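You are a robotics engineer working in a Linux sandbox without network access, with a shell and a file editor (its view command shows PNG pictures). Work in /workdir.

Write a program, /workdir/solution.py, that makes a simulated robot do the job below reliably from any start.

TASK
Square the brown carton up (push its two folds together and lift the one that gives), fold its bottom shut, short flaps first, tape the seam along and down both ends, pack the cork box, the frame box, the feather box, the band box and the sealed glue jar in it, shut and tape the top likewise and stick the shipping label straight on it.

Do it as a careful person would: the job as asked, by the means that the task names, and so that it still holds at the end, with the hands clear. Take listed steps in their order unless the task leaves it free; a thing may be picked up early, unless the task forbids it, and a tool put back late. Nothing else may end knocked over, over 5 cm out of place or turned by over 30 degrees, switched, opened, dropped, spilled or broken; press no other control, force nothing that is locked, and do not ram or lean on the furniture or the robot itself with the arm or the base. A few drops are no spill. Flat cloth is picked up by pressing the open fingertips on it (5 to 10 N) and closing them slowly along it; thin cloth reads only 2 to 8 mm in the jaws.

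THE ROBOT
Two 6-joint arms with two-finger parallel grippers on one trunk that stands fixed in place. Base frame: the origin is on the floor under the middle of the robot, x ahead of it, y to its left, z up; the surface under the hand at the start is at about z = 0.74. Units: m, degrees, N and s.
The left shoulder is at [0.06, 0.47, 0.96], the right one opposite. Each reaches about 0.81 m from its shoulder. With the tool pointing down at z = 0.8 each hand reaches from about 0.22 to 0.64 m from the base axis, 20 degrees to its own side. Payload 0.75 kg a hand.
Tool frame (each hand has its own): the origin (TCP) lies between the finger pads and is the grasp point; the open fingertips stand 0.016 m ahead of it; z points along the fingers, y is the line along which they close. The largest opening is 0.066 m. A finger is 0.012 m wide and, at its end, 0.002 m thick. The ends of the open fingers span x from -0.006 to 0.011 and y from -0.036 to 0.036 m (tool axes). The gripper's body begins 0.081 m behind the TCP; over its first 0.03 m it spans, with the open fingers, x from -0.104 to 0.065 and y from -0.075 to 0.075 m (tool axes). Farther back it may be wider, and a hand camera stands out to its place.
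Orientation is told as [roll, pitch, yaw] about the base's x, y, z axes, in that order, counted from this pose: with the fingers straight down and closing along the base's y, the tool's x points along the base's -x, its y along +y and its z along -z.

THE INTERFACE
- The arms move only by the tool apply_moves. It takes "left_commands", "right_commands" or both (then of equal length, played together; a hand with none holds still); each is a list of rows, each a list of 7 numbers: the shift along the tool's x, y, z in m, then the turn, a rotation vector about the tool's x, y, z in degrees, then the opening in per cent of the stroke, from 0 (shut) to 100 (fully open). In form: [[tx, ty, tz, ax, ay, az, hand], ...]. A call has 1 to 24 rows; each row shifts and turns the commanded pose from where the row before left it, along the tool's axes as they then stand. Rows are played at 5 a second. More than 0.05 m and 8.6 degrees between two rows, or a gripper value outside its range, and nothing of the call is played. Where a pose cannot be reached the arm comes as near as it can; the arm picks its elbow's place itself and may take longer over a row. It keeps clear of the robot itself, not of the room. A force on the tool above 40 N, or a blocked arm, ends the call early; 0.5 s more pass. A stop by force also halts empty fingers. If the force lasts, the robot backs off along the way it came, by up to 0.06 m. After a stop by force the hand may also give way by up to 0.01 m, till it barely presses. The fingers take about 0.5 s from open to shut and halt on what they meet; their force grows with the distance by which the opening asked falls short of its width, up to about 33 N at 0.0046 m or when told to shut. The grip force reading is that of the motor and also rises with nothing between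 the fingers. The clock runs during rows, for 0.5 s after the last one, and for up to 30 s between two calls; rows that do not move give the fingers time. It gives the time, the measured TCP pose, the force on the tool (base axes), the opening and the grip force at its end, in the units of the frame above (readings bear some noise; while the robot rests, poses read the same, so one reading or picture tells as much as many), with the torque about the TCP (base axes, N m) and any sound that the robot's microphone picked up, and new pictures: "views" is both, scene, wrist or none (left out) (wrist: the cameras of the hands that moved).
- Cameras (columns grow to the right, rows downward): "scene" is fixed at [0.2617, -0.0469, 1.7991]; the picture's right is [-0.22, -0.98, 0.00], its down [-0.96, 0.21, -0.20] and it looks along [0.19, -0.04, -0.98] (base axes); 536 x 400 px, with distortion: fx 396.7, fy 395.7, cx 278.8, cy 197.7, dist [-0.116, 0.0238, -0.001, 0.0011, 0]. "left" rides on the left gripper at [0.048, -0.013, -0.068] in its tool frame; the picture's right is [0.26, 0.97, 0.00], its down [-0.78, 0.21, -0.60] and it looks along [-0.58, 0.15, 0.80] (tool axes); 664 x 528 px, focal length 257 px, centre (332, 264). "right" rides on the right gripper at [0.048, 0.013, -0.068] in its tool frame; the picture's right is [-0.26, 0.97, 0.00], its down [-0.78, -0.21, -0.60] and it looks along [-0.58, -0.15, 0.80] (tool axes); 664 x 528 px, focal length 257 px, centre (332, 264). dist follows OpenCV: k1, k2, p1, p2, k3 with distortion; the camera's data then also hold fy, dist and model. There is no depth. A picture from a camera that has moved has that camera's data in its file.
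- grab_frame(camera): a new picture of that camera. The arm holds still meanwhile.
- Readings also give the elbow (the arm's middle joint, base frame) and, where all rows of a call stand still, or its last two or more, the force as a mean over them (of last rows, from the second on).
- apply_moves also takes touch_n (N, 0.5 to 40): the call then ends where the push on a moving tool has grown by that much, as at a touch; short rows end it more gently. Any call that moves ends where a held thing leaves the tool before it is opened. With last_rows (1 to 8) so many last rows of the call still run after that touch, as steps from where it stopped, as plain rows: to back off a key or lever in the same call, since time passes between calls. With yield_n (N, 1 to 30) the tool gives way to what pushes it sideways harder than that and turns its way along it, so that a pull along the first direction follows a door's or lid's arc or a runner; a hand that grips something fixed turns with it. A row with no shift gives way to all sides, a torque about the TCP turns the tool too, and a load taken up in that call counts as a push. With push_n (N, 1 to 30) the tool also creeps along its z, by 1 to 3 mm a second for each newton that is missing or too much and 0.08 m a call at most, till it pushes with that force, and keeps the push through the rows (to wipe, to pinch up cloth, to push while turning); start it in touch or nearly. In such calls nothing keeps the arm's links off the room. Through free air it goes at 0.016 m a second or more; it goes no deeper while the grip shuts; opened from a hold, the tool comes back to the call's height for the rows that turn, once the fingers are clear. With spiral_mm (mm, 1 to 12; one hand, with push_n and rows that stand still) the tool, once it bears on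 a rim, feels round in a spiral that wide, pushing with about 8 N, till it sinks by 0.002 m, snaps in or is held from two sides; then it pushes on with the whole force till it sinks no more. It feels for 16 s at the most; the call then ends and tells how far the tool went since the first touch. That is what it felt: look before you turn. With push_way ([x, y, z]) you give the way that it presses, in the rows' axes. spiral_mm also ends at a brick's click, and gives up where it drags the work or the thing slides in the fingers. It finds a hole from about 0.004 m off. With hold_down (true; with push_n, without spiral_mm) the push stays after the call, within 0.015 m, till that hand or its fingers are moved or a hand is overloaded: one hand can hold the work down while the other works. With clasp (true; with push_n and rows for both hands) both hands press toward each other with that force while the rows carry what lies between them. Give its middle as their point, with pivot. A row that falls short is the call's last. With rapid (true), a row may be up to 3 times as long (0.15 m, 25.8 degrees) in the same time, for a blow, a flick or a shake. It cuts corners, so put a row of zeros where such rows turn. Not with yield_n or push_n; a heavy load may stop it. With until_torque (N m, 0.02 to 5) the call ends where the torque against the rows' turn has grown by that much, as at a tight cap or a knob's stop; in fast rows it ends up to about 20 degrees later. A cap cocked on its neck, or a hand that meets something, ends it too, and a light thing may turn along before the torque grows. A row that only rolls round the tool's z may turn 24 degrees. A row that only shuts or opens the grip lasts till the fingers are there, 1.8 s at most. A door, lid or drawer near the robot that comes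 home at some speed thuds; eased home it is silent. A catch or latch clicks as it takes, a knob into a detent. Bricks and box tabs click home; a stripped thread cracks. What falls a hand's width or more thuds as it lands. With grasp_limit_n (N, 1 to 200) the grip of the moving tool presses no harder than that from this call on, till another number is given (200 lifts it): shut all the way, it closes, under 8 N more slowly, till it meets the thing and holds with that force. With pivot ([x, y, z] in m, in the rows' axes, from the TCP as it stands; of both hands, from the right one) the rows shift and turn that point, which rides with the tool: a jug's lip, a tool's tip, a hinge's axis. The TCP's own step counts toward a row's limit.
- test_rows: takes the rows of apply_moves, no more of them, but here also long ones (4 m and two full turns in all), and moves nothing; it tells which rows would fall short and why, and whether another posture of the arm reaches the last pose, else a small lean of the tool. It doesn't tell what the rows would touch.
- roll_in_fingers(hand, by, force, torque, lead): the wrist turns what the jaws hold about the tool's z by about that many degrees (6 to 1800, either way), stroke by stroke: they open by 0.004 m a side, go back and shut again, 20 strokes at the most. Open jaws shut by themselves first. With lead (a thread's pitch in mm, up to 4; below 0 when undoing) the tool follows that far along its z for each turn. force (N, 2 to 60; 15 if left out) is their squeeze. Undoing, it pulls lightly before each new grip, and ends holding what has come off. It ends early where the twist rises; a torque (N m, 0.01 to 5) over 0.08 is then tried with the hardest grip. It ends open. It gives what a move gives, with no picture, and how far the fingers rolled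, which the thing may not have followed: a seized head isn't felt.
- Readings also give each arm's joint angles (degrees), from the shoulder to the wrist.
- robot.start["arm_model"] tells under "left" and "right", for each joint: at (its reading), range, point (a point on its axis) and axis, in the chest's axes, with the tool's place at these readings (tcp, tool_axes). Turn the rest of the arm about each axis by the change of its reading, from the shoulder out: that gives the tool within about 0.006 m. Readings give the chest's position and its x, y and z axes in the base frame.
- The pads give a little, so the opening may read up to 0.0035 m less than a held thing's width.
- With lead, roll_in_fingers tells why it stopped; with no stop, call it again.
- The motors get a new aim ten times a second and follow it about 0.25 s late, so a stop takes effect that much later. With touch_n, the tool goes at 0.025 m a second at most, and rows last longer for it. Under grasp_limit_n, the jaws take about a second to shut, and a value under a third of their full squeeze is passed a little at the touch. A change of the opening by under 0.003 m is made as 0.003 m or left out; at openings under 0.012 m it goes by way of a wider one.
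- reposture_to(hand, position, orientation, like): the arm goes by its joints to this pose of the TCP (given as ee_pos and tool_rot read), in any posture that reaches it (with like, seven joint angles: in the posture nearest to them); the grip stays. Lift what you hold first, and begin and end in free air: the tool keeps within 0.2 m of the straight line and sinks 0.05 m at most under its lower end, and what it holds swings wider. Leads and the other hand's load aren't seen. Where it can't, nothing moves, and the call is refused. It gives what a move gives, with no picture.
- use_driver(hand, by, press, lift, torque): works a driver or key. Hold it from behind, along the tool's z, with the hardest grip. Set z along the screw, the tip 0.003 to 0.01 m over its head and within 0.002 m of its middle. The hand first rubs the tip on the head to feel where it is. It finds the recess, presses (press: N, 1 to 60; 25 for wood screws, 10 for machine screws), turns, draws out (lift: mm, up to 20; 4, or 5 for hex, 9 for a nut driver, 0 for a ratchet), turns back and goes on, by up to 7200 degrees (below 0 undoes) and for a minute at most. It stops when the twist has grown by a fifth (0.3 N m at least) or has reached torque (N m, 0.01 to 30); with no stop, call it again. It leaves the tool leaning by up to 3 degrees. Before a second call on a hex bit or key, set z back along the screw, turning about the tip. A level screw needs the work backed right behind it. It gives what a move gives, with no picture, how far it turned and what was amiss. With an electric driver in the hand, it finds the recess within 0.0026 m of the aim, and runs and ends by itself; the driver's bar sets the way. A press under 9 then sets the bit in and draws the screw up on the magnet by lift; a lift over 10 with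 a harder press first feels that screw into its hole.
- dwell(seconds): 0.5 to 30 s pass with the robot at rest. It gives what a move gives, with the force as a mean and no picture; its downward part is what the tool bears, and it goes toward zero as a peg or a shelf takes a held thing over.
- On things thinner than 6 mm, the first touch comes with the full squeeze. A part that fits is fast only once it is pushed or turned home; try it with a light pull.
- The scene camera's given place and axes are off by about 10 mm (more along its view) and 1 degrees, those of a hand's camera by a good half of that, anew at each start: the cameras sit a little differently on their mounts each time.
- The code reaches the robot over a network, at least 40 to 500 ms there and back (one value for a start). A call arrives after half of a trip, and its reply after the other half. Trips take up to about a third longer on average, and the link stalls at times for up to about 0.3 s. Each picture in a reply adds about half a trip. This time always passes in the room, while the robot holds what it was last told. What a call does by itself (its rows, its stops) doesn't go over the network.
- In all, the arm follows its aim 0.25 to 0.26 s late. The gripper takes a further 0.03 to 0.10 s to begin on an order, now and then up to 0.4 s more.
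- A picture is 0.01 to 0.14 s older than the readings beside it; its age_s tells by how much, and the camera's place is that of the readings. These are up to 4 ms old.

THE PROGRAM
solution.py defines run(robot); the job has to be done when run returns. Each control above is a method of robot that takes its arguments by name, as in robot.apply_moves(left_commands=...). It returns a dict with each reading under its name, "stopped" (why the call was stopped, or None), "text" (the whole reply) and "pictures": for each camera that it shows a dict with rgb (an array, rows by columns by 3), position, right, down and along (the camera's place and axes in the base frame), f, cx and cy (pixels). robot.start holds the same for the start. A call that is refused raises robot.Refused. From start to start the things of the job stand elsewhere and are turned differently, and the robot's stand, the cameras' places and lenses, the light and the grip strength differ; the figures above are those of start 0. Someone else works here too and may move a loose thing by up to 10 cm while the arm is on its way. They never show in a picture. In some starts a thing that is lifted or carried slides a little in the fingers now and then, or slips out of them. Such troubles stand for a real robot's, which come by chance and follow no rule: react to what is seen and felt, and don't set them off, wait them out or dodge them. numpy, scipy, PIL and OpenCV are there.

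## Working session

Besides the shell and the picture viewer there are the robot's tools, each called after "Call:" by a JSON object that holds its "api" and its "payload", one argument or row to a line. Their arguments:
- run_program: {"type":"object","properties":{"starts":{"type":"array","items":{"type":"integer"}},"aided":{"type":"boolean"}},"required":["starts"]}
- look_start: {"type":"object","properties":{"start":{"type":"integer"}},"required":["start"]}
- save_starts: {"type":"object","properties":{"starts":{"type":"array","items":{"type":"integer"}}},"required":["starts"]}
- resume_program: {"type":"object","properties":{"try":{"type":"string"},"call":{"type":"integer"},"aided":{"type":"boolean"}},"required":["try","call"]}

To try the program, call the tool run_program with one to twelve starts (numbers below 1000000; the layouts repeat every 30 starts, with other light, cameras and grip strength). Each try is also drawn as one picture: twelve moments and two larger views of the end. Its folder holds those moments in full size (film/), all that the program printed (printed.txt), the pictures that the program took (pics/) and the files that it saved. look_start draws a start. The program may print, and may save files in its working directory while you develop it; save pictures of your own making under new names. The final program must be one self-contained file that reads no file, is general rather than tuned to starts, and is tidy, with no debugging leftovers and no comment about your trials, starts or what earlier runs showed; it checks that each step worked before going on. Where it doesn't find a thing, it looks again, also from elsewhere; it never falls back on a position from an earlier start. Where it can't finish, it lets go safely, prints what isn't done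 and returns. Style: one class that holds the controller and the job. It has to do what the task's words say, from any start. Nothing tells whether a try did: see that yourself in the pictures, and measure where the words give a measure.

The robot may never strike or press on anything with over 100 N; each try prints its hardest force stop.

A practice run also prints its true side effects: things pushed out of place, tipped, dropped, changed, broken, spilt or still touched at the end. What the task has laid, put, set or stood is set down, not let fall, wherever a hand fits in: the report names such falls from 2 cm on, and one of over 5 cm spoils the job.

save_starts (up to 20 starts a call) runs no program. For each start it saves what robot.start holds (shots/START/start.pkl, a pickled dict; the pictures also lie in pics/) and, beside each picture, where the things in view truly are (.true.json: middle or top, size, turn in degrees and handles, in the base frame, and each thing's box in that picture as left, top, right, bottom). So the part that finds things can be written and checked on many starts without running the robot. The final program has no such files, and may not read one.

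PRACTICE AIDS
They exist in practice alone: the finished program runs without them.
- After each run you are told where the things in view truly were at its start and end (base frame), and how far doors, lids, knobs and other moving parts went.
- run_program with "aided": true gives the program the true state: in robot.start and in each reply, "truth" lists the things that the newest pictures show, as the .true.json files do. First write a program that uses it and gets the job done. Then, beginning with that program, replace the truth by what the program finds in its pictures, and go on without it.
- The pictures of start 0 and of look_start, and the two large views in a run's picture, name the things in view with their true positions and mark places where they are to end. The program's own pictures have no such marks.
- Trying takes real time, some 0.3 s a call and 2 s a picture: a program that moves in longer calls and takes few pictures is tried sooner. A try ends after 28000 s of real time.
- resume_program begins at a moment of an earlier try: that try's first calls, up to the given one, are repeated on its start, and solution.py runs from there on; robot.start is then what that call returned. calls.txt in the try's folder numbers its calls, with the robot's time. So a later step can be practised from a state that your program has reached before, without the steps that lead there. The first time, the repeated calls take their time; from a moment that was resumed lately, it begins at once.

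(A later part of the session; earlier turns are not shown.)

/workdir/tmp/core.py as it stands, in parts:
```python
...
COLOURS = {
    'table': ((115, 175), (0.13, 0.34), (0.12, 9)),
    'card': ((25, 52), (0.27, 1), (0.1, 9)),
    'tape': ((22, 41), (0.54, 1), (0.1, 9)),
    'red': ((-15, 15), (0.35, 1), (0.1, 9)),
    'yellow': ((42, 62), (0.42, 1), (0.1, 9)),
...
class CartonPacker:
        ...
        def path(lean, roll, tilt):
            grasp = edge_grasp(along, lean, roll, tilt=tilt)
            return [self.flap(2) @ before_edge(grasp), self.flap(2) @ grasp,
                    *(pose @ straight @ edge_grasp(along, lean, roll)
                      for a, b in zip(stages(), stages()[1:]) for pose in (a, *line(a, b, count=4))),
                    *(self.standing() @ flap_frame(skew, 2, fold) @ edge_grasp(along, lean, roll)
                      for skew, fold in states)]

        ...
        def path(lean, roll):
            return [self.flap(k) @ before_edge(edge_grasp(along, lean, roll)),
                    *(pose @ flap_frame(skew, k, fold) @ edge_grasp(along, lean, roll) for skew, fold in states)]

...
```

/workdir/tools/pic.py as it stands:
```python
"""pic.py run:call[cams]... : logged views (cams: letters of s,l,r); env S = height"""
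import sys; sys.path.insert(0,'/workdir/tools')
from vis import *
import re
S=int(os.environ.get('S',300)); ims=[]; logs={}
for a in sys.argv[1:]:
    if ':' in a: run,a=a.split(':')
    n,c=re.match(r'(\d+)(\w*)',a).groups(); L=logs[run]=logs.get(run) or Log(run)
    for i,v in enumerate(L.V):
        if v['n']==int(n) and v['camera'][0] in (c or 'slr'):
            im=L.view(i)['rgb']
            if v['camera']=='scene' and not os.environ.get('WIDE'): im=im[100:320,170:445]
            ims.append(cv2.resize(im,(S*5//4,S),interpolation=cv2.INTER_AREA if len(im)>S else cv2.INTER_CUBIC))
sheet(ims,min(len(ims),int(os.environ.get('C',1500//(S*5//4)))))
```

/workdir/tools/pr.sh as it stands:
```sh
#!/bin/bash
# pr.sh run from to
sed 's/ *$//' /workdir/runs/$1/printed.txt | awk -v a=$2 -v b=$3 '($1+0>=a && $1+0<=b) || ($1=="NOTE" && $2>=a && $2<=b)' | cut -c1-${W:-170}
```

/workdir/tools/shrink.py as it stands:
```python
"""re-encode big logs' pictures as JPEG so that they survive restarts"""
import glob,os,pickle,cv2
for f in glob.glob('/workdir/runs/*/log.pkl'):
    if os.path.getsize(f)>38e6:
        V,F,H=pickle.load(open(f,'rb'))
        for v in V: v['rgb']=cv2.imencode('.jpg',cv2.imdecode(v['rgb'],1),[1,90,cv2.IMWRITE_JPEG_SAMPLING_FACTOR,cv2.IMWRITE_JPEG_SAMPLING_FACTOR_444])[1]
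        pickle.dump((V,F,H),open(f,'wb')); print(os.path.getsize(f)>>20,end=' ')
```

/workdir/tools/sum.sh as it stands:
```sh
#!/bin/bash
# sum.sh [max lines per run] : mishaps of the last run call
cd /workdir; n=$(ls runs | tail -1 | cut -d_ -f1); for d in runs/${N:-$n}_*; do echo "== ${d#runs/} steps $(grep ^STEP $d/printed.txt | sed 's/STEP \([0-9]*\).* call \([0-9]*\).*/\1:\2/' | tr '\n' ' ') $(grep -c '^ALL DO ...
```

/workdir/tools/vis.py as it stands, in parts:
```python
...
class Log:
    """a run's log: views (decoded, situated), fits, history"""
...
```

Call:
{"api": "run_program", "payload": {
  "starts": [106,107,213,219,224,238,248,272],
  "aided": true
}}

```text
start 106: the program ran to its end; ended at 2166 s after 931 calls; force stops 0; side effects: none; picture: runs/118_start106/film.png
truly, at the start (base frame, m): brown carton middle [0.398, -0.148, 0.742], turned -65.0 degrees; cork box middle [0.343, 0.097, 0.753], turned 100.0 degrees; brown carton inside top [0.358, -0.167, 0.819], turned -65.0 degrees; frame box middle [0.472, 0.141, 0.76], turned 45.0 degrees; feather box middle [0.322, 0.312, 0.755], turned 36.0 degrees; band box middle [0.371, 0.203, 0.754], turned 107.0 degrees; sealed glue jar middle [0.576, 0.349, 0.759], turned 58.0 degrees; shipping label middle [0.59, 0.176, 0.815], turned -97.0 degrees; brown carton left bottom flap middle [0.309, -0.157, 0.748], turned to 0.0 degrees (shut 90.0, open 0.0); brown carton left wall middle [0.385, -0.121, 0.748], turned to 2.0 degrees (shut 90.0, open 0.0); brown carton front bottom flap middle [0.318, -0.186, 0.742], turned to -0.0 degrees (shut 90.0, open 0.0); label feeder middle [0.616, 0.173, 0.777], turned -97.0 degrees; brown carton left top flap middle [0.462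, -0.085, 0.748], turned to 0.0 degrees (shut 90.0, open 0.0); brown carton front top flap middle [0.479, -0.111, 0.742], turned to -0.0 degrees (shut 90.0, open 0.0); brown carton back bottom flap middle [0.381, -0.322, 0.751], turned to 0.0 degrees (shut 90.0, open 0.0); brown carton back wall middle [0.462, -0.284, 0.751], turned to 178.0 degrees (shut 90.0, open 0.0)
truly, at the end (base frame, m): brown carton middle [0.438, -0.071, 0.792], turned -42.0 degrees; shipping label middle [0.41, -0.108, 0.845], turned -132.0 degrees; glued skirt middle [0.355, -0.658, 0.781], turned 90.0 degrees; glued skirt middle [0.4, -0.742, 0.781], turned 90.0 degrees
truly, parts that move: brown carton left bottom flap turns from 90 (shut) to 0 (open) degrees: 0 at the start, 0 to 155.4 on the way, 89.7 at the end; brown carton left wall turns from 90 (shut) to 0 (open) degrees: 2 at the start, 2 to 135 on the way, 87.8 at the end; brown carton front bottom flap turns from 90 (shut) to 0 (open) degrees: -0 at the start, -26.3 to 90.4 on the way, 90.2 at the end; brown carton left top flap turns from 90 (shut) to 0 (open) degrees: 0 at the start, 0 to 147.2 on the way, 90.2 at the end; brown carton front top flap turns from 90 (shut) to 0 (open) degrees: -0 at the start, -53.7 to 90.4 on the way, 90.4 at the end; brown carton back bottom flap turns from 90 (shut) to 0 (open) degrees: 0 at the start, -24.8 to 90.4 on the way, 90 at the end; brown carton back wall turns from 90 (shut) to 0 (open) degrees: 178 at the start, 45 to 178 on the way, 92.2 at the end; brown carton right bottom flap turns from 90 (shut) to 0 (open) degrees: -0 at the start, -9.4 to 150.5 on the way, 89.7 at the end

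start 107: the program ran to its end; ended at 1612 s after 597 calls; force stops 0; side effects: none; picture: runs/118_start107/film.png
truly, at the start (base frame, m): brown carton middle [0.461, -0.116, 0.742], turned -70.0 degrees; cork box middle [0.434, 0.066, 0.753], turned 18.0 degrees; brown carton inside top [0.419, -0.131, 0.819], turned -70.0 degrees; frame box middle [0.502, 0.197, 0.76], turned -180.0 degrees; feather box middle [0.39, 0.246, 0.755], turned 103.0 degrees; band box middle [0.501, 0.303, 0.754], turned -159.0 degrees; sealed glue jar middle [0.559, 0.069, 0.759], turned 98.0 degrees; shipping label middle [0.616, 0.181, 0.815], turned -80.0 degrees; brown carton left bottom flap middle [0.37, -0.117, 0.748], turned to 0.0 degrees (shut 90.0, open 0.0); brown carton front bottom flap middle [0.377, -0.147, 0.742], turned to -0.0 degrees (shut 90.0, open 0.0); brown carton left wall middle [0.45, -0.087, 0.748], turned to 2.0 degrees (shut 90.0, open 0.0); brown carton back bottom flap middle [0.429, -0.287, 0.751], turned to 0.0 degrees (shut 90.0, open 0.0); brown carton left top flap middle [0.53, -0.058, 0.748], turned to 0.0 degrees (shut 90.0, open 0.0); brown carton front top flap middle [0.544, -0.085, 0.742], turned to -0.0 degrees (shut 90.0, open 0.0); brown carton back wall middle [0.513, -0.256, 0.751], turned to 178.0 degrees (shut 90.0, open 0.0); brown carton right bottom flap middle [0.443, -0.314, 0.744], turned to -0.0 degrees (shut 90.0, open 0.0)
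truly, at the end (base frame, m): brown carton middle [0.427, -0.083, 0.866], turned 137.0 degrees; cork box middle [0.434, 0.066, 0.753], turned 18.0 degrees; brown carton inside top [0.375, -0.139, 0.911], turned 137.0 degrees; frame box middle [0.502, 0.197, 0.76], turned -180.0 degrees; feather box middle [0.39, 0.246, 0.755], turned 103.0 degrees; band box middle [0.501, 0.303, 0.754], turned -159.0 degrees; sealed glue jar middle [0.559, 0.069, 0.759], turned 98.0 degrees; shipping label middle [0.616, 0.181, 0.815], turned -80.0 degrees; glued skirt middle [0.405, -0.708, 0.781], turned 90.0 degrees; glued skirt middle [0.45, -0.792, 0.781], turned 90.0 degrees; blank cork middle [0.385, -0.884, 0.757], turned -90.0 degrees; glued skirt middle [0.495, -0.708, 0.781], turned 90.0 degrees; blank cork middle [0.385, -0.932, 0.757], turned -90.0 degrees; glued skirt middle [0.54, -0.792, 0.781], turned 90.0 degrees
truly, parts that move: brown carton left bottom flap turns from 90 (shut) to 0 (open) degrees: 0 at the start, 0 to 160.5 on the way, 95.2 at the end; brown carton front bottom flap turns from 90 (shut) to 0 (open) degrees: -0 at the start, -24.8 to 1.9 on the way, -8.2 at the end; brown carton left wall turns from 90 (shut) to 0 (open) degrees: 2 at the start, 2 to 135 on the way, 87.6 at the end; brown carton back bottom flap turns from 90 (shut) to 0 (open) degrees: 0 at the start, -23.1 to 0.9 on the way, -9.2 at the end; brown carton left top flap turns from 90 (shut) to 0 (open) degrees: 0 at the start, 0 to 0 on the way, 0 at the end; brown carton front top flap turns from 90 (shut) to 0 (open) degrees: -0 at the start, -0.3 to 3.3 on the way, 0.1 at the end; brown carton back wall turns from 90 (shut) to 0 (open) degrees: 178 at the start, 45 to 178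 on the way, 92.4 at the end; brown carton right bottom flap turns from 90 (shut) to 0 (open) degrees: -0 at the start, -10.9 to 154.1 on the way, 89.7 at the end

start 213: the program ran to its end; ended at 1755 s after 528 calls; force stops 0; side effects: none; picture: runs/118_start213/film.png
truly, at the start (base frame, m): cork box middle [0.4, 0.059, 0.753], turned -168.0 degrees; brown carton inside top [0.419, -0.211, 0.818], turned -75.0 degrees; frame box middle [0.593, 0.196, 0.76], turned -116.0 degrees; feather box middle [0.351, 0.213, 0.755], turned -25.0 degrees; band box middle [0.468, 0.176, 0.754], turned 70.0 degrees; sealed glue jar middle [0.51, 0.015, 0.759], turned -130.0 degrees; shipping label middle [0.595, 0.045, 0.815], turned -85.0 degrees; brown carton left bottom flap middle [0.372, -0.192, 0.748], turned to 0.0 degrees (shut 90.0, open 0.0); brown carton front bottom flap middle [0.377, -0.222, 0.742], turned to 0.0 degrees (shut 90.0, open 0.0); brown carton left wall middle [0.454, -0.17, 0.748], turned to 2.0 degrees (shut 90.0, open 0.0); brown carton left top flap middle [0.536, -0.147, 0.748], turned to 0.0 degrees (shut 90.0, open 0.0); brown carton front top flap middle [0.548, -0.175, 0.742], turned to 0.0 degrees (shut 90.0, open 0.0); brown carton back bottom flap middle [0.417, -0.367, 0.751], turned to 0.0 degrees (shut 90.0, open 0.0); brown carton back wall middle [0.502, -0.343, 0.751], turned to 178.0 degrees (shut 90.0, open 0.0); brown carton back top flap middle [0.588, -0.32, 0.751], turned to 0.0 degrees (shut 90.0, open 0.0); label feeder middle [0.62, 0.047, 0.777], turned -85.0 degrees
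truly, at the end (base frame, m): cork box middle [0.374, 0.099, 0.753], turned -30.0 degrees; brown carton inside top [0.471, -0.136, 0.819], turned -100.0 degrees; frame box middle [0.593, 0.196, 0.76], turned -116.0 degrees; feather box middle [0.351, 0.213, 0.755], turned -25.0 degrees; band box middle [0.468, 0.176, 0.754], turned 70.0 degrees; sealed glue jar middle [0.274, 0.157, 0.759], turned -47.0 degrees; shipping label middle [0.595, 0.045, 0.815], turned -85.0 degrees; glued skirt middle [0.355, -0.758, 0.781], turned 90.0 degrees; blank cork middle [0.335, -0.934, 0.757], turned -90.0 degrees
truly, parts that move: brown carton left bottom flap turns from 90 (shut) to 0 (open) degrees: 0 at the start, 0 to 0.7 on the way, 0.5 at the end; brown carton front bottom flap turns from 90 (shut) to 0 (open) degrees: 0 at the start, -1.3 to 0 on the way, -0.2 at the end; brown carton left wall turns from 90 (shut) to 0 (open) degrees: 2 at the start, 2 to 43.1 on the way, 14.6 at the end; brown carton left top flap turns from 90 (shut) to 0 (open) degrees: 0 at the start, 0 to 0 on the way, 0 at the end; brown carton front top flap turns from 90 (shut) to 0 (open) degrees: 0 at the start, 0 to 0.5 on the way, 0.3 at the end; brown carton back bottom flap turns from 90 (shut) to 0 (open) degrees: 0 at the start, -0.4 to 0 on the way, -0.4 at the end; brown carton back wall turns from 90 (shut) to 0 (open) degrees: 178 at the start, 136.9 to 178 on the way, 165.4 at the end; brown carton back top flap turns from 90 (shut) to 0 (open) degrees: 0 at the start, 0 to 0 on the way, 0 at the end

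start 219: the program ran to its end; ended at 1914 s after 822 calls; force stops 0; side effects: none; picture: runs/118_start219/film.png
truly, at the start (base frame, m): brown carton middle [0.521, -0.144, 0.742], turned -83.0 degrees; cork box middle [0.332, 0.066, 0.753], turned -11.0 degrees; brown carton inside top [0.476, -0.15, 0.818], turned -83.0 degrees; frame box middle [0.541, 0.135, 0.76], turned 88.0 degrees; feather box middle [0.339, 0.176, 0.755], turned -6.0 degrees; band box middle [0.551, 0.235, 0.754], turned 115.0 degrees; sealed glue jar middle [0.428, 0.019, 0.759], turned 1.0 degrees; shipping label middle [0.63, 0.068, 0.815], turned -98.0 degrees; brown carton left bottom flap middle [0.433, -0.125, 0.748], turned to 0.0 degrees (shut 90.0, open 0.0); brown carton front bottom flap middle [0.432, -0.155, 0.742], turned to 0.0 degrees (shut 90.0, open 0.0); brown carton left wall middle [0.517, -0.114, 0.748], turned to 2.0 degrees (shut 90.0, open 0.0); brown carton back bottom flap middle [0.45, -0.304, 0.751], turned to 0.0 degrees (shut 90.0, open 0.0); label feeder middle [0.656, 0.064, 0.777], turned -98.0 degrees; brown carton back wall middle [0.539, -0.293, 0.751], turned to 178.0 degrees (shut 90.0, open 0.0); brown carton left top flap middle [0.601, -0.104, 0.748], turned to 0.0 degrees (shut 90.0, open 0.0); brown carton front top flap middle [0.609, -0.134, 0.742], turned to 0.0 degrees (shut 90.0, open 0.0)
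truly, at the end (base frame, m): brown carton middle [0.437, -0.067, 0.792], turned -40.0 degrees; shipping label middle [0.409, -0.108, 0.845], turned -131.0 degrees; glued skirt middle [0.355, -0.758, 0.781], turned 90.0 degrees; glued skirt middle [0.4, -0.842, 0.781], turned 90.0 degrees; glued skirt middle [0.445, -0.758, 0.781], turned 90.0 degrees; blank cork middle [0.335, -0.934, 0.757], turned -90.0 degrees; glued skirt middle [0.49, -0.842, 0.781], turned 90.0 degrees; blank cork middle [0.335, -0.982, 0.757], turned -90.0 degrees; glued skirt middle [0.535, -0.758, 0.781], turned 90.0 degrees
truly, parts that move: brown carton left bottom flap turns from 90 (shut) to 0 (open) degrees: 0 at the start, -0.1 to 154.5 on the way, 89.7 at the end; brown carton front bottom flap turns from 90 (shut) to 0 (open) degrees: 0 at the start, -24 to 90.6 on the way, 90.3 at the end; brown carton left wall turns from 90 (shut) to 0 (open) degrees: 2 at the start, 2 to 135 on the way, 88.5 at the end; brown carton back bottom flap turns from 90 (shut) to 0 (open) degrees: 0 at the start, -24.5 to 90.5 on the way, 90 at the end; brown carton back wall turns from 90 (shut) to 0 (open) degrees: 178 at the start, 45 to 178 on the way, 91.5 at the end; brown carton left top flap turns from 90 (shut) to 0 (open) degrees: 0 at the start, 0 to 151.5 on the way, 90.4 at the end; brown carton front top flap turns from 90 (shut) to 0 (open) degrees: 0 at the start, -52.9 to 90.4 on the way, 90.4 at the end; brown carton right wall turns from 90 (shut) to 0 (open) degrees: 2 at the start, 2 to 103.6 on the way, 88.5 at the end

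start 224: the program ran to its end; ended at 2022 s after 787 calls; force stops 0; side effects: none; picture: runs/118_start224/film.png
truly, at the start (base frame, m): brown carton middle [0.399, -0.072, 0.742], turned -61.0 degrees; cork box middle [0.319, 0.207, 0.753], turned -61.0 degrees; brown carton inside top [0.36, -0.093, 0.819], turned -61.0 degrees; frame box middle [0.48, 0.174, 0.76], turned 112.0 degrees; feather box middle [0.338, 0.339, 0.755], turned -30.0 degrees; band box middle [0.533, 0.288, 0.754], turned 102.0 degrees; sealed glue jar middle [0.63, 0.299, 0.759], turned 28.0 degrees; shipping label middle [0.601, 0.146, 0.815], turned -87.0 degrees; brown carton left wall middle [0.385, -0.045, 0.748], turned to 2.0 degrees (shut 90.0, open 0.0); brown carton left bottom flap middle [0.31, -0.086, 0.748], turned to 0.0 degrees (shut 90.0, open 0.0); brown carton front bottom flap middle [0.321, -0.115, 0.742], turned to -0.0 degrees (shut 90.0, open 0.0); brown carton left top flap middle [0.459, -0.004, 0.748], turned to 0.0 degrees (shut 90.0, open 0.0); brown carton front top flap middle [0.477, -0.029, 0.742], turned to -0.0 degrees (shut 90.0, open 0.0); brown carton back wall middle [0.472, -0.203, 0.751], turned to 178.0 degrees (shut 90.0, open 0.0); brown carton back bottom flap middle [0.394, -0.246, 0.751], turned to 0.0 degrees (shut 90.0, open 0.0); brown carton back top flap middle [0.549, -0.16, 0.751], turned to 0.0 degrees (shut 90.0, open 0.0)
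truly, at the end (base frame, m): brown carton middle [0.431, -0.068, 0.792], turned -39.0 degrees; shipping label middle [0.403, -0.108, 0.845], turned -130.0 degrees; glued skirt middle [0.355, -0.658, 0.781], turned 90.0 degrees; glued skirt middle [0.445, -0.658, 0.781], turned 90.0 degrees; glued skirt middle [0.4, -0.742, 0.781], turned 90.0 degrees; glued skirt middle [0.49, -0.742, 0.781], turned 90.0 degrees; glued skirt middle [0.535, -0.658, 0.781], turned 90.0 degrees; blank cork middle [0.335, -0.834, 0.757], turned -90.0 degrees; red tape gun middle [0.51, -0.443, 0.769], turned -12.0 degrees; blank cork middle [0.335, -0.882, 0.757], turned -90.0 degrees
truly, parts that move: brown carton left wall turns from 90 (shut) to 0 (open) degrees: 2 at the start, 2 to 135 on the way, 87.9 at the end; brown carton left bottom flap turns from 90 (shut) to 0 (open) degrees: 0 at the start, -0.1 to 152 on the way, 89.7 at the end; brown carton front bottom flap turns from 90 (shut) to 0 (open) degrees: -0 at the start, -28.9 to 90.4 on the way, 90.1 at the end; brown carton left top flap turns from 90 (shut) to 0 (open) degrees: 0 at the start, 0 to 152.4 on the way, 91.7 at the end; brown carton front top flap turns from 90 (shut) to 0 (open) degrees: -0 at the start, -52.4 to 90.4 on the way, 90.4 at the end; brown carton back wall turns from 90 (shut) to 0 (open) degrees: 178 at the start, 45 to 178 on the way, 92.1 at the end; brown carton back bottom flap turns from 90 (shut) to 0 (open) degrees: 0 at the start, -25.9 to 90.4 on the way, 90 at the end; brown carton back top flap turns from 90 (shut) to 0 (open) degrees: 0 at the start, -57.1 to 90.4 on the way, 90.2 at the end

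start 238: the program ran to its end; ended at 2116 s after 793 calls; force stops 0; side effects: none; picture: runs/118_start238/film.png
truly, at the start (base frame, m): brown carton middle [0.358, -0.115, 0.742], turned -76.0 degrees; cork box middle [0.48, 0.233, 0.753], turned 31.0 degrees; brown carton inside top [0.315, -0.126, 0.819], turned -76.0 degrees; frame box middle [0.376, 0.088, 0.76], turned -139.0 degrees; feather box middle [0.348, 0.324, 0.755], turned 172.0 degrees; band box middle [0.291, 0.222, 0.754], turned -73.0 degrees; sealed glue jar middle [0.584, 0.3, 0.759], turned -39.0 degrees; shipping label middle [0.481, 0.095, 0.815], turned -89.0 degrees; brown carton left wall middle [0.351, -0.086, 0.748], turned to 2.0 degrees (shut 90.0, open 0.0); brown carton left bottom flap middle [0.268, -0.107, 0.748], turned to 0.0 degrees (shut 90.0, open 0.0); brown carton left top flap middle [0.433, -0.064, 0.748], turned to 0.0 degrees (shut 90.0, open 0.0); brown carton front bottom flap middle [0.272, -0.137, 0.742], turned to -0.0 degrees (shut 90.0, open 0.0); brown carton front top flap middle [0.444, -0.093, 0.742], turned to -0.0 degrees (shut 90.0, open 0.0); brown carton back wall middle [0.396, -0.26, 0.751], turned to 178.0 degrees (shut 90.0, open 0.0); brown carton back bottom flap middle [0.31, -0.282, 0.751], turned to 0.0 degrees (shut 90.0, open 0.0); label feeder middle [0.507, 0.095, 0.777], turned -89.0 degrees
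truly, at the end (base frame, m): brown carton middle [0.439, -0.071, 0.792], turned -43.0 degrees; shipping label middle [0.411, -0.107, 0.845], turned -133.0 degrees; glued skirt middle [0.305, -0.708, 0.781], turned 90.0 degrees; glued skirt middle [0.395, -0.708, 0.781], turned 90.0 degrees; red tape gun middle [0.401, -0.507, 0.769], turned 25.0 degrees; glued skirt middle [0.35, -0.792, 0.781], turned 90.0 degrees; glued skirt middle [0.485, -0.708, 0.781], turned 90.0 degrees; glued skirt middle [0.44, -0.792, 0.781], turned 90.0 degrees; blank cork middle [0.285, -0.884, 0.757], turned -90.0 degrees; blank cork middle [0.285, -0.932, 0.757], turned -90.0 degrees
truly, parts that move: brown carton left wall turns from 90 (shut) to 0 (open) degrees: 2 at the start, 2 to 135 on the way, 89.2 at the end; brown carton left bottom flap turns from 90 (shut) to 0 (open) degrees: 0 at the start, 0 to 153.5 on the way, 89.7 at the end; brown carton left top flap turns from 90 (shut) to 0 (open) degrees: 0 at the start, 0 to 147.9 on the way, 90.4 at the end; brown carton front bottom flap turns from 90 (shut) to 0 (open) degrees: -0 at the start, -27.6 to 90.6 on the way, 90.2 at the end; brown carton front top flap turns from 90 (shut) to 0 (open) degrees: -0 at the start, -55 to 90.4 on the way, 90.4 at the end; brown carton back wall turns from 90 (shut) to 0 (open) degrees: 178 at the start, 45 to 178 on the way, 90.8 at the end; brown carton back bottom flap turns from 90 (shut) to 0 (open) degrees: 0 at the start, -22.7 to 90.5 on the way, 90 at the end; brown carton back top flap turns from 90 (shut) to 0 (open) degrees: 0 at the start, -54.8 to 90.4 on the way, 90.2 at the end

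start 248: the program ran to its end; ended at 2336 s after 856 calls; force stops 0; side effects: none; picture: runs/118_start248/film.png
truly, at the start (base frame, m): brown carton middle [0.417, -0.24, 0.742], turned -67.0 degrees; cork box middle [0.369, -0.015, 0.753], turned 101.0 degrees; brown carton inside top [0.376, -0.257, 0.819], turned -67.0 degrees; frame box middle [0.411, 0.13, 0.76], turned 70.0 degrees; feather box middle [0.309, 0.122, 0.755], turned -169.0 degrees; band box middle [0.617, 0.25, 0.754], turned 72.0 degrees; sealed glue jar middle [0.46, 0.252, 0.759], turned 4.0 degrees; shipping label middle [0.527, 0.105, 0.815], turned -124.0 degrees; brown carton left wall middle [0.406, -0.212, 0.748], turned to 2.0 degrees (shut 90.0, open 0.0); brown carton left bottom flap middle [0.327, -0.245, 0.748], turned to 0.0 degrees (shut 90.0, open 0.0); brown carton front bottom flap middle [0.335, -0.274, 0.742], turned to -0.0 degrees (shut 90.0, open 0.0); brown carton left top flap middle [0.484, -0.179, 0.748], turned to 0.0 degrees (shut 90.0, open 0.0); brown carton front top flap middle [0.499, -0.206, 0.742], turned to -0.0 degrees (shut 90.0, open 0.0); brown carton back wall middle [0.475, -0.378, 0.751], turned to 178.0 degrees (shut 90.0, open 0.0); brown carton back bottom flap middle [0.393, -0.412, 0.751], turned to 0.0 degrees (shut 90.0, open 0.0); brown carton back top flap middle [0.557, -0.344, 0.751], turned to 0.0 degrees (shut 90.0, open 0.0)
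truly, at the end (base frame, m): shipping label middle [0.403, -0.115, 0.845], turned -133.0 degrees; glued skirt middle [0.355, -0.758, 0.781], turned 90.0 degrees; glued skirt middle [0.4, -0.842, 0.781], turned 90.0 degrees
truly, parts that move: brown carton left wall turns from 90 (shut) to 0 (open) degrees: 2 at the start, 2 to 135 on the way, 87.5 at the end; brown carton left bottom flap turns from 90 (shut) to 0 (open) degrees: 0 at the start, 0 to 156.7 on the way, 89.7 at the end; brown carton front bottom flap turns from 90 (shut) to 0 (open) degrees: -0 at the start, -27.1 to 90.4 on the way, 90.1 at the end; brown carton left top flap turns from 90 (shut) to 0 (open) degrees: 0 at the start, 0 to 149 on the way, 91.3 at the end; brown carton front top flap turns from 90 (shut) to 0 (open) degrees: -0 at the start, -51.2 to 90.4 on the way, 90.4 at the end; brown carton back wall turns from 90 (shut) to 0 (open) degrees: 178 at the start, 45 to 178 on the way, 92.5 at the end; brown carton back bottom flap turns from 90 (shut) to 0 (open) degrees: 0 at the start, -27.1 to 90.4 on the way, 90 at the end; brown carton back top flap turns from 90 (shut) to 0 (open) degrees: 0 at the start, -59 to 90.4 on the way, 90.2 at the end

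start 272: the program ran to its end; ended at 2343 s after 865 calls; force stops 0; side effects: none; picture: runs/118_start272/film.png
truly, at the start (base frame, m): cork box middle [0.315, -0.019, 0.753], turned 105.0 degrees; brown carton inside top [0.382, -0.233, 0.819], turned -80.0 degrees; frame box middle [0.448, 0.025, 0.76], turned -137.0 degrees; feather box middle [0.309, 0.167, 0.755], turned 13.0 degrees; band box middle [0.439, 0.147, 0.754], turned 162.0 degrees; sealed glue jar middle [0.653, 0.133, 0.759], turned 17.0 degrees; shipping label middle [0.591, -0.012, 0.815], turned -72.0 degrees; brown carton left bottom flap middle [0.337, -0.211, 0.748], turned to 0.0 degrees (shut 90.0, open 0.0); brown carton left wall middle [0.42, -0.196, 0.748], turned to 2.0 degrees (shut 90.0, open 0.0); brown carton front bottom flap middle [0.339, -0.241, 0.742], turned to -0.0 degrees (shut 90.0, open 0.0); brown carton left top flap middle [0.504, -0.18, 0.748], turned to 0.0 degrees (shut 90.0, open 0.0); brown carton front top flap middle [0.513, -0.209, 0.742], turned to -0.0 degrees (shut 90.0, open 0.0); brown carton back bottom flap middle [0.366, -0.389, 0.751], turned to 0.0 degrees (shut 90.0, open 0.0); brown carton back wall middle [0.453, -0.373, 0.751], turned to 178.0 degrees (shut 90.0, open 0.0); brown carton back top flap middle [0.541, -0.356, 0.751], turned to 0.0 degrees (shut 90.0, open 0.0); label feeder middle [0.616, -0.004, 0.777], turned -72.0 degrees
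truly, at the end (base frame, m): brown carton middle [0.424, -0.066, 0.792], turned -38.0 degrees; shipping label middle [0.4, -0.106, 0.845], turned -128.0 degrees; glued skirt middle [0.355, -0.808, 0.781], turned 90.0 degrees; glued skirt middle [0.445, -0.808, 0.781], turned 90.0 degrees; red tape gun middle [0.536, -0.548, 0.769], turned 12.0 degrees; glued skirt middle [0.4, -0.892, 0.781], turned 90.0 degrees; glued skirt middle [0.535, -0.808, 0.781], turned 90.0 degrees; glued skirt middle [0.49, -0.892, 0.781], turned 90.0 degrees
truly, parts that move: brown carton left bottom flap turns from 90 (shut) to 0 (open) degrees: 0 at the start, 0 to 151.9 on the way, 89.7 at the end; brown carton left wall turns from 90 (shut) to 0 (open) degrees: 2 at the start, 2 to 135 on the way, 87.7 at the end; brown carton front bottom flap turns from 90 (shut) to 0 (open) degrees: -0 at the start, -25.5 to 90.4 on the way, 90.1 at the end; brown carton left top flap turns from 90 (shut) to 0 (open) degrees: 0 at the start, 0 to 153.6 on the way, 92.8 at the end; brown carton front top flap turns from 90 (shut) to 0 (open) degrees: -0 at the start, -53.1 to 90.4 on the way, 90.4 at the end; brown carton back bottom flap turns from 90 (shut) to 0 (open) degrees: 0 at the start, -27.2 to 90.3 on the way, 90 at the end; brown carton back wall turns from 90 (shut) to 0 (open) degrees: 178 at the start, 45 to 178 on the way, 92.3 at the end; brown carton back top flap turns from 90 (shut) to 0 (open) degrees: 0 at the start, -55.1 to 90.4 on the way, 90.2 at the end
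```

```bash
cd /workdir; python3 tools/shrink.py 2>&1 | tail -1; echo; tools/sum.sh 4 190 | sed 's/steps 0:0//' ; grep -h " label [01]" runs/118_*/printed.txt | cut -c1-130; echo; grep " fold " runs/118_start107/printed.txt | head -8 | cut -c1-140; echo; grep -E " lift | see carto" runs/118_start213/printed.txt | head -24 | cut -c1-120
```

```text
23 23 15 19 21 23 19 21 
== 118_start106  1:61 2:188 3:222 4:268 5:351 6:417 7:489 8:535 9:616 10:664 11:709 12:763 13:849 14:903  DONE
== 118_start107  1:61 2:110 3:144  FAILED
Mishap: the short flaps do not stay down.
  245 MISHAP fold_short_flaps:1814 at 394,-139,865/142 nz-90 err 2,-1,1/-0.2 sq 90(90) lb93 rb87 bb-10 fb-11 l e-0,1,0 F2,-8,1 r e-2,-1,-1 F8,1,2
Mishap: the short flaps do not stay down.
  351 MISHAP fold_short_flaps:1814 at 385,-138,865/141 nz-90 err 1,-1,1/-0.3 sq 89(89) lb95 rb90 bb-9 fb-11 l e-1,-0,0 F2,-8,3 r e0,1,1 F10,1,2
== 118_start213  1:61  FAILED
Mishap: the carton is not to be seen.
  286 MISHAP open_carton:1495 slide_flat:1475 see:2509 see:1150 ?
Mishap: the carton is not to be seen.
  344 MISHAP open_carton:1495 slide_flat:1460 see:2509 see:1150 ?
== 118_start219  1:60 2:164 3:198 4:244 5:329 6:395 7:440 8:483 9:529 10:578 11:622 12:676 13:758 14:794  DONE
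== 118_start224  1:63 2:125 3:159 4:203 5:288 6:356 7:400 8:445 9:492 10:540 11:587 12:640 13:725 14:759  DONE
== 118_start238  1:60 2:132 3:165 4:210 5:293 6:373 7:418 8:461 9:505 10:552 11:596 12:649 13:732 14:766  DONE
Mishap: a pose is out of reach.
  335 MISHAP turn_over:2165 stand_up:1617 take_flap:1583 trim:741 at 385,-70,820/108 nz0 err -2,-0,-0/0.0 sq 89(91) bb90 rb91 r e0,0,0 F-1,-6,4
== 118_start248  1:61 2:159 3:191 4:267 5:351 6:417 7:463 8:509 9:557 10:605 11:650 12:704 13:788 14:825  DONE
== 118_start272  1:60 2:174 3:208 4:248 5:332 6:419 7:463 8:507 9:552 10:617 11:661 12:713 13:796 14:834  DONE
  931 label 0.96 [ 0.001  0.     0.001  0.     0.    -0.253] yaw -42(-41.7) off -2,2,1 tilt0 [0.844, 0.845]
  822 label 0.96 [ 0.003 -0.003  0.001  0.     0.    -0.793] yaw -41(-40.2) off 2,-2,1 tilt0 [0.844, 0.845]
  787 label 0.96 [ 0.001 -0.002  0.001  0.     0.    -0.75 ] yaw -40(-39.0) off -3,-2,1 tilt0 [0.844, 0.845]
  793 label 0.97 [ 0.003  0.001  0.001  0.     0.    -0.558] yaw -43(-42.1) off 2,1,1 tilt0 [0.844, 0.845]
  856 label 0.95 [ 0.001  0.001  0.001  0.     0.    -0.506] yaw -43(-41.9) off 1,2,0 tilt0 [0.844, 0.845]
  865 label 0.96 [ 0.003  0.     0.001  0.     0.    -0.355] yaw -38(-37.9) off 0,-1,1 tilt0 [0.844, 0.845]

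STEP 3 fold the short bottom flaps call 144 05:31:52 cpu 91 pics 53
  166 fold 91 score 30 k1 at 397,-136,865/142 nz-90 err 0,0,-1/0.4 sq 88(88) bb-10 rb87 fb-11 l e0,-1,-3 F5,-14,2 r e1,-1,-5 F-1,-0,-5
  189 fold 0 score 29 k3 at 397,-140,865/141 nz-90 err 1,-1,1/0.3 sq 92(92) fb-11 lb85 rb87 bb-10 l e1,-0,-9 F-9,11,-5 r e-1,-2,-2 F-12,-7,-
  194 fold 0 score 19 k3 at 397,-140,865/141 nz-90 err 1,-1,1/-0.1 sq 92(92) lb85 bb-10 rb87 fb-11 l e-1,1,1 F1,-8,1 r e-1,-1,-1 F10,-0,1
  215 fold 0 score 27 k3 at 396,-141,865/141 nz-90 err 1,-0,1/0.4 sq 92(92) fb-11 lb88 rb87 bb-10 l e0,-1,-0 F0,1,-4 r e-1,0,-2 F-11,-6,-4
  221 fold 0 score 16 k3 at 396,-141,865/141 nz-90 err 1,-2,1/-0.1 sq 92(92) lb88 rb87 bb-10 fb-11 l e0,0,-7 F0,-2,1 r e-1,-1,-1 F6,1,0
  241 fold 0 score 25 k3 at 394,-139,865/141 nz-90 err 2,-0,1/0.4 sq 90(90) fb-11 lb93 rb87 bb-10 l e1,-1,2 F0,-0,-4 r e0,2,1 F-12,-6,-5
  245 fold 0 score 15 k3 at 394,-139,865/142 nz-90 err 2,-1,1/-0.2 sq 90(90) lb93 rb87 bb-10 fb-11 l e-0,1,0 F2,-8,1 r e-2,-1,-1 F8,1,2

  62 see carto sh0.85 x1 d2 ?
  109 see carto sh0.87 x1 d1 at 478,-270,747/-75 nz0 err 3,1,-1/0.4 sq 2(2) 
  118 see carto sh0.80 x1 d5 at 479,-259,746/-88 nz0 err 3,0,-0/-0.1 sq 2(2) 
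  124 see carto sh0.86 x1 d1 at 479,-259,746/-88 nz0 err 3,1,-0/0.2 sq 2(2) 
  133 see carto sh0.84 x1 d8 at 482,-246,746/-108 nz-0 err 3,1,-0/-0.1 sq 2(2) 
  140 see carto sh0.79 x1 d3 at 482,-246,746/-108 nz-0 err 1,-0,-0/0.2 sq 2(2) 
  148 see carto sh0.87 x1 d6 at 485,-249,746/-109 nz0 err 1,0,-0/0.3 sq 2(2) 
  155 lift 0.61 at 493,-231,794/-109 nz-1 err -1,-0,-1/-0.0 sq 42(42) rb3 l e-2,0,-2 F-4,4,18 r e-1,-0,-4 F-1,-2,-7
  164 see carto sh0.87 x1 d24 at 493,-232,761/-109 nz-0 err 1,0,-0/0.1 sq 13(13) 
  170 see carto sh0.84 x1 d0 at 493,-232,761/-109 nz-0 err 1,1,-1/0.2 sq 13(13) 
  178 see carto sh0.86 x1 d0 at 493,-232,761/-109 nz-0 err 1,0,-0/0.3 sq 13(13) 
  185 lift 0.52 at 499,-215,795/-109 nz-0 err 1,2,13/0.3 sq 42(42) rb2 l e-2,-0,-2 F-6,9,19 r e-2,-2,-4 F-2,-2,-7
  194 see carto sh0.81 x1 d15 at 499,-217,763/-110 nz-0 err -0,-2,2/0.1 sq 15(16) 
  200 see carto sh0.77 x1 d1 at 499,-217,763/-110 nz-0 err 0,-1,2/0.1 sq 15(16) 
  208 see carto sh0.77 x1 d1 at 499,-217,763/-110 nz-0 err 1,-1,2/-0.0 sq 15(16) 
  215 lift 0.25 at 505,-201,795/-110 nz0 err 1,1,18/-0.0 sq 43(42) rb2 l e-1,0,-2 F-6,10,18 r e-3,-2,-3 F-1,-2,-7
  224 see carto sh0.81 x1 d13 at 501,-203,764/-110 nz-0 err 0,-1,1/0.1 sq 16(17) 
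  230 see carto sh0.76 x1 d1 at 502,-204,764/-110 nz-0 err 0,-0,1/0.3 sq 16(17) 
  238 see carto sh0.80 x1 d0 at 502,-204,764/-110 nz-0 err 0,-0,1/0.3 sq 16(17) 
  245 lift 0.65 at 508,-187,795/-110 nz-0 err 1,1,18/0.3 sq 43(42) rb2 l e-1,3,-2 F-5,9,20 r e-1,0,-4 F-2,-3,-7
  254 see carto sh0.82 x1 d11 at 505,-188,765/-110 nz0 err -2,-5,5/0.2 sq 16(17) 
  260 see carto sh0.66 x1 d4 at 505,-189,765/-110 nz-0 err 0,-2,5/-0.1 sq 16(17) 
  291 see carto sh0.79 x1 d0 ?
  297 see carto sh0.71 x1 d3 at 491,-232,751/-99 nz-0 err 1,2,-2/0.1 sq 6(7) 
```

```bash
cd /workdir && python3 tools/pic.py 118_start107:194 118_start213:155sl 215sl 260s; cp tmp/a.png tmp/b.png; W=150 tools/pr.sh 118_start213 260 286; sed -n 31,50p tools/vis.py | cut -c1-200
```

```text
  260 see carto sh0.66 x1 d4 at 505,-189,765/-110 nz-0 err 0,-2,5/-0.1 sq 16(17)
  286 MISHAP open_carton:1495 slide_flat:1475 see:2509 see:1150 ?
if __name__=='__main__':
    L=Log(sys.argv[1]); S=int(os.environ.get('S',360)); ims=[i for n in sys.argv[2:] for i in L.show(int(n),not os.environ.get('WIDE'),S,bool(os.environ.get('FULL')),int(os.environ.get('K',-1)))]; she
```

View /workdir/tmp/b.png

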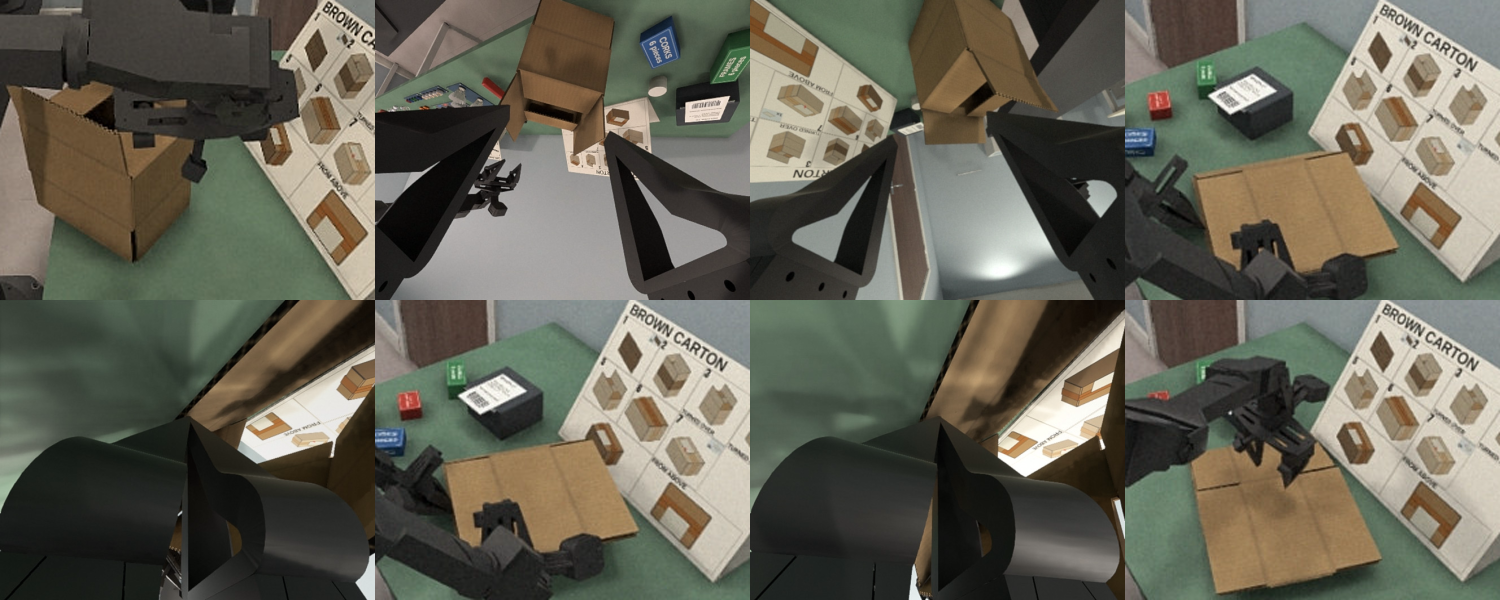

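```bash
cd /workdir && grep -E "^ *[0-9]+ lift " runs/*/printed.txt | sed -E 's/runs\/(.*)\/printed.txt: */\1 /' | awk '{s=$4; ok=($0 ~ / sq 4[0-9]\(/); if (!ok || s<0.72) print}' | cut -c1-150 | tail -32; ls runs/*/log.pkl | wc -l
```

```text
074_start0 138 lift at 436,-217,766/-91 nz1 err -3,-1,3/-0.9 sq 15(18) bb-2 l e-1,1,-2 F-4,6,22 r e4,-9,-1 F-1,-15,-1
074_start7 91 lift at 461,-132,769/-78 nz0 err -1,-0,2/-0.0 sq 16(18)  l e-4,2,-3 F-3,-3,19 r e1,-9,0 F-1,-8,-4
088_start8 151 lift 0.71 at 440,-252,797/-110 nz1 err -3,-5,-1/-0.5 sq 42(42) rb3 l e2,3,-2 F-4,12,19 r e0,-3,-1 F-5,-8,1
091_start7 92 lift 0.81 at 487,-118,794/-83 nz-0 err -1,2,3/-0.3 sq 39(42)  l e-5,1,-3 F-4,8,19 r e1,-10,-0 F1,-8,1
100_start14 188 lift 0.71 at 451,-114,790/-129 nz0 err 2,-1,-3/0.1 sq 40(42) rb2 l e-1,2,-0 F-5,8,20 r e-3,-3,-6 F-1,-2,-8
118_start213 155 lift 0.61 at 493,-231,794/-109 nz-1 err -1,-0,-1/-0.0 sq 42(42) rb3 l e-2,0,-2 F-4,4,18 r e-1,-0,-4 F-1,-2,-7
118_start213 185 lift 0.52 at 499,-215,795/-109 nz-0 err 1,2,13/0.3 sq 42(42) rb2 l e-2,-0,-2 F-6,9,19 r e-2,-2,-4 F-2,-2,-7
118_start213 215 lift 0.25 at 505,-201,795/-110 nz0 err 1,1,18/-0.0 sq 43(42) rb2 l e-1,0,-2 F-6,10,18 r e-3,-2,-3 F-1,-2,-7
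118_start213 245 lift 0.65 at 508,-187,795/-110 nz-0 err 1,1,18/0.3 sq 43(42) rb2 l e-1,3,-2 F-5,9,20 r e-1,0,-4 F-2,-3,-7
118_start213 312 lift 0.63 at 497,-213,795/-100 nz-0 err 1,2,1/0.2 sq 43(42) rb3 l e-1,1,-2 F-5,9,19 r e-3,-0,-4 F-2,-2,-5
80
```

```bash
cd /workdir && cat > tmp/collect.py <<'E'
import sys; sys.path.insert(0,'/workdir/tools')
from vis import *
os.makedirs('/workdir/tmp/cases',exist_ok=True)
for d in sorted(glob.glob('/workdir/runs/*/log.pkl')):
    run=d.split('/')[-2]
    if int(run[:3])<95 or os.path.exists(f'/workdir/tmp/cases/{run}.pkl'): continue
    lines=[l for l in open(d[:-7]+'printed.txt') if re.match(r' *\d+ (fold|lift) ',l)]
    if not lines: continue
    try: L=Log(run)
    except Exception as e: print(run,e); continue
    out=[]
    for l in lines:
        n=int(l.split()[0]); fs=[f for f in L.F if f[0] in (n,n-1)]
        if not fs: continue
        fs=[f for f in fs if f[2]==fs[-1][2]]; f=max(fs,key=lambda f:f[5][0])
        out.append((run,l,f,[{k:v for k,v in L.V[i].items() if k not in COLOURS} for i in f[2]],[h for h in L.H if h[0]<=n][-1][1]))
    pickle.dump(out,open(f'/workdir/tmp/cases/{run}.pkl','wb'))
E
python3 tmp/collect.py | tail -3; ls tmp/cases | wc -l; du -sh tmp/cases; grep -hE "^ *[0-9]+ fold " runs/{09[5-9],1}*/printed.txt | awk '$3<85' | cut -c1-130 | head -30
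```

```text
62
72M	tmp/cases
  180 fold 76 at 399,-134,865/142 nz-90 err -2,-0,-0/-0.0 sq 87(88) bb-11 rb74 fb-14 l e-0,0,16 F-7,12,-5 r e1,0,7 F1,0,-4
  224 fold 84 at 400,-137,865/141 nz-90 err -1,0,-0/-0.2 sq 87(88) bb-10 rb82 lb88 fb-13 l e1,1,15 F-7,13,-5 r e0,-0,7 F1,0,-4
  163 fold 70 at 403,-135,871/141 nz-90 err 0,1,-1/-0.3 sq 87(89) rb69 bb-10 fb-11 l e0,1,13 F-7,14,-5 r e-0,1,10 F-1,1,-5
  186 fold 84 at 399,-138,871/141 nz-90 err 0,-0,-1/0.3 sq 88(89) lb83 fb-11 rb69 bb-10 l e-1,1,17 F0,0,-5 r e-1,-1,14 F-1,0,-4
  210 fold 77 at 401,-143,871/140 nz-90 err -1,-1,-1/-0.3 sq 87(88) rb76 bb-9 lb83 fb-11 l e1,1,14 F-5,8,-3 r e-1,1,8 F-0,1,-5
  669 fold 76 at 395,-137,797/-40 nz90 err 1,-0,-1/0.4 sq 89(92) lb90 bb90 bt-26 lt75 ft-29 l e1,0,20 F-1,2,-4 r e4,-0,8 F-1,1,-5
  714 fold 80 at 390,-142,797/-42 nz90 err 1,0,-1/0.1 sq 89(92) lb90 bb90 bt-26 lt78 rt88 ft-29 l e1,-0,17 F-1,1,-4 r e1,0,6 F1,1,
  186 fold 70 at 404,-140,867/142 nz-90 err -2,0,0/-0.0 sq 87(87) rb69 bb-9 fb-12 l e0,1,17 F-7,14,-5 r e3,1,5 F1,0,-5
  174 fold 61 at 398,-136,864/142 nz-90 err 1,0,1/-0.0 sq 87(87) rb60 bb-11 fb-13 l e2,0,-1 F-6,13,-4 r e1,-1,-0 F1,1,-4
  633 fold 84 at 395,-127,791/-36 nz90 err -0,-1,0/-0.0 sq 88(93) lb90 bb90 bt-26 lt82 ft-28 l e-0,-2,20 F0,-0,-4 r e2,3,9 F-0,1,-
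  243 fold 77 at 401,-135,870/141 nz-90 err -0,2,-0/-0.6 sq 87(88) bb-13 rb76 fb-12 l e0,2,15 F-8,13,-4 r e-1,-1,6 F-2,1,-5
  288 fold 83 at 397,-145,870/141 nz-90 err -1,2,-0/-0.6 sq 87(88) bb-12 rb83 lb86 fb-11 l e-0,0,16 F-7,14,-4 r e-1,-1,6 F0,0,-5
  262 fold 76 at 394,-134,865/141 nz-90 err 1,1,0/0.2 sq 88(89) bb-12 rb74 fb-13 l e1,1,16 F-8,14,-5 r e-0,-0,6 F0,1,-4
  174 fold 84 at 401,-131,871/142 nz-90 err 0,-0,-3/0.1 sq 87(88) rb85 bb-12 fb-12 l e-1,1,15 F-9,15,-6 r e2,-0,7 F0,0,-3
  610 fold 82 at 396,-136,797/-39 nz90 err 1,0,-1/0.2 sq 88(92) lb90 bt-28 lt81 ft-28 l e1,-0,18 F-1,2,-5 r e3,-4,3 F2,2,-3
  196 fold 75 at 405,-142,868/141 nz-90 err -2,1,-0/0.2 sq 87(90) rb74 bb-12 fb-12 l e0,0,15 F-9,15,-5 r e1,1,8 F-0,1,-4
  242 fold 82 at 400,-147,868/139 nz-90 err -1,0,0/-0.0 sq 88(90) bb-11 rb80 lb88 fb-12 l e-0,1,16 F-8,14,-5 r e-1,-0,7 F-0,-0,-4
  626 fold 82 at 399,-133,791/-41 nz90 err -1,1,1/-0.0 sq 88(93) lb90 bt-29 lt80 ft-26 l e2,0,18 F0,2,-4 r e1,3,4 F4,3,-3
  741 fold -4 score 43 k0 at 434,-109,797/-41 nz90 err 1,0,-1/0.3 sq 87(93) rt88 lt78 bt6 ft-8 l e-0,1,-1 F1,0,2 r e1,-1,-1 F-10,-
  741 fold 0 score 6 k2 at 434,-109,797/-41 nz90 err 1,0,-1/0.3 sq 87(93) rt88 lt78 bt6 ft-8 l e-0,1,-1 F1,0,2 r e1,-1,-1 F-10,-2,
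  741 fold -4 score 43 k0 at 434,-109,797/-41 nz90 err 1,0,-1/0.2 sq 87(93) rt88 lt78 bt6 ft-8 l e-0,1,-1 F1,0,2 r e1,-1,-1 F-10,-
  741 fold 0 score 7 k2 at 434,-109,797/-41 nz90 err 1,0,-1/0.2 sq 87(93) rt88 lt78 bt6 ft-8 l e-0,1,-1 F1,0,2 r e1,-1,-1 F-10,-2,
  561 fold 0 score 23 k0 at 383,-191,793/-80 nz90 err -3,1,1/-0.1 sq 90(90) lb90 bt-29 l e1,-2,-0 F-1,7,-1 r e-2,1,0 F-8,3,-0
  561 fold 0 score 29 k2 at 383,-191,793/-80 nz90 err -3,1,1/-0.1 sq 90(90) lb90 bt-29 l e1,-2,-0 F-1,7,-1 r e-2,1,0 F-8,3,-0
  561 fold 0 score 23 k0 at 383,-191,793/-80 nz90 err -3,1,1/-0.1 sq 90(90) lb90 bt-29 l e1,-2,-0 F-1,7,-1 r e-2,1,0 F-8,3,-0
  561 fold 0 score 29 k2 at 383,-191,793/-80 nz90 err -3,1,1/-0.1 sq 90(90) lb90 bt-29 l e1,-2,-0 F-1,7,-1 r e-2,1,0 F-8,3,-0
  587 fold 0 score 15 k0 at 383,-191,793/-80 nz90 err -3,1,1/-0.2 sq 90(90) bt-29 ft-27 l e-1,-2,2 F-1,5,0 r e-1,1,1 F-7,2,-1
  587 fold 0 score 27 k2 at 383,-191,793/-80 nz90 err -3,1,1/-0.2 sq 90(90) bt-29 ft-27 l e-1,-2,2 F-1,5,0 r e-1,1,1 F-7,2,-1
  587 fold 0 score 15 k0 at 383,-191,793/-80 nz90 err -3,1,2/-0.5 sq 90(90) bt-29 ft-27 l e-1,-2,2 F-1,5,0 r e-1,1,1 F-7,2,-1
  587 fold 0 score 20 k2 at 383,-191,793/-80 nz90 err -3,1,2/-0.5 sq 90(90) bt-29 ft-27 l e-1,-2,2 F-1,5,0 r e-1,1,1 F-7,2,-1
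```

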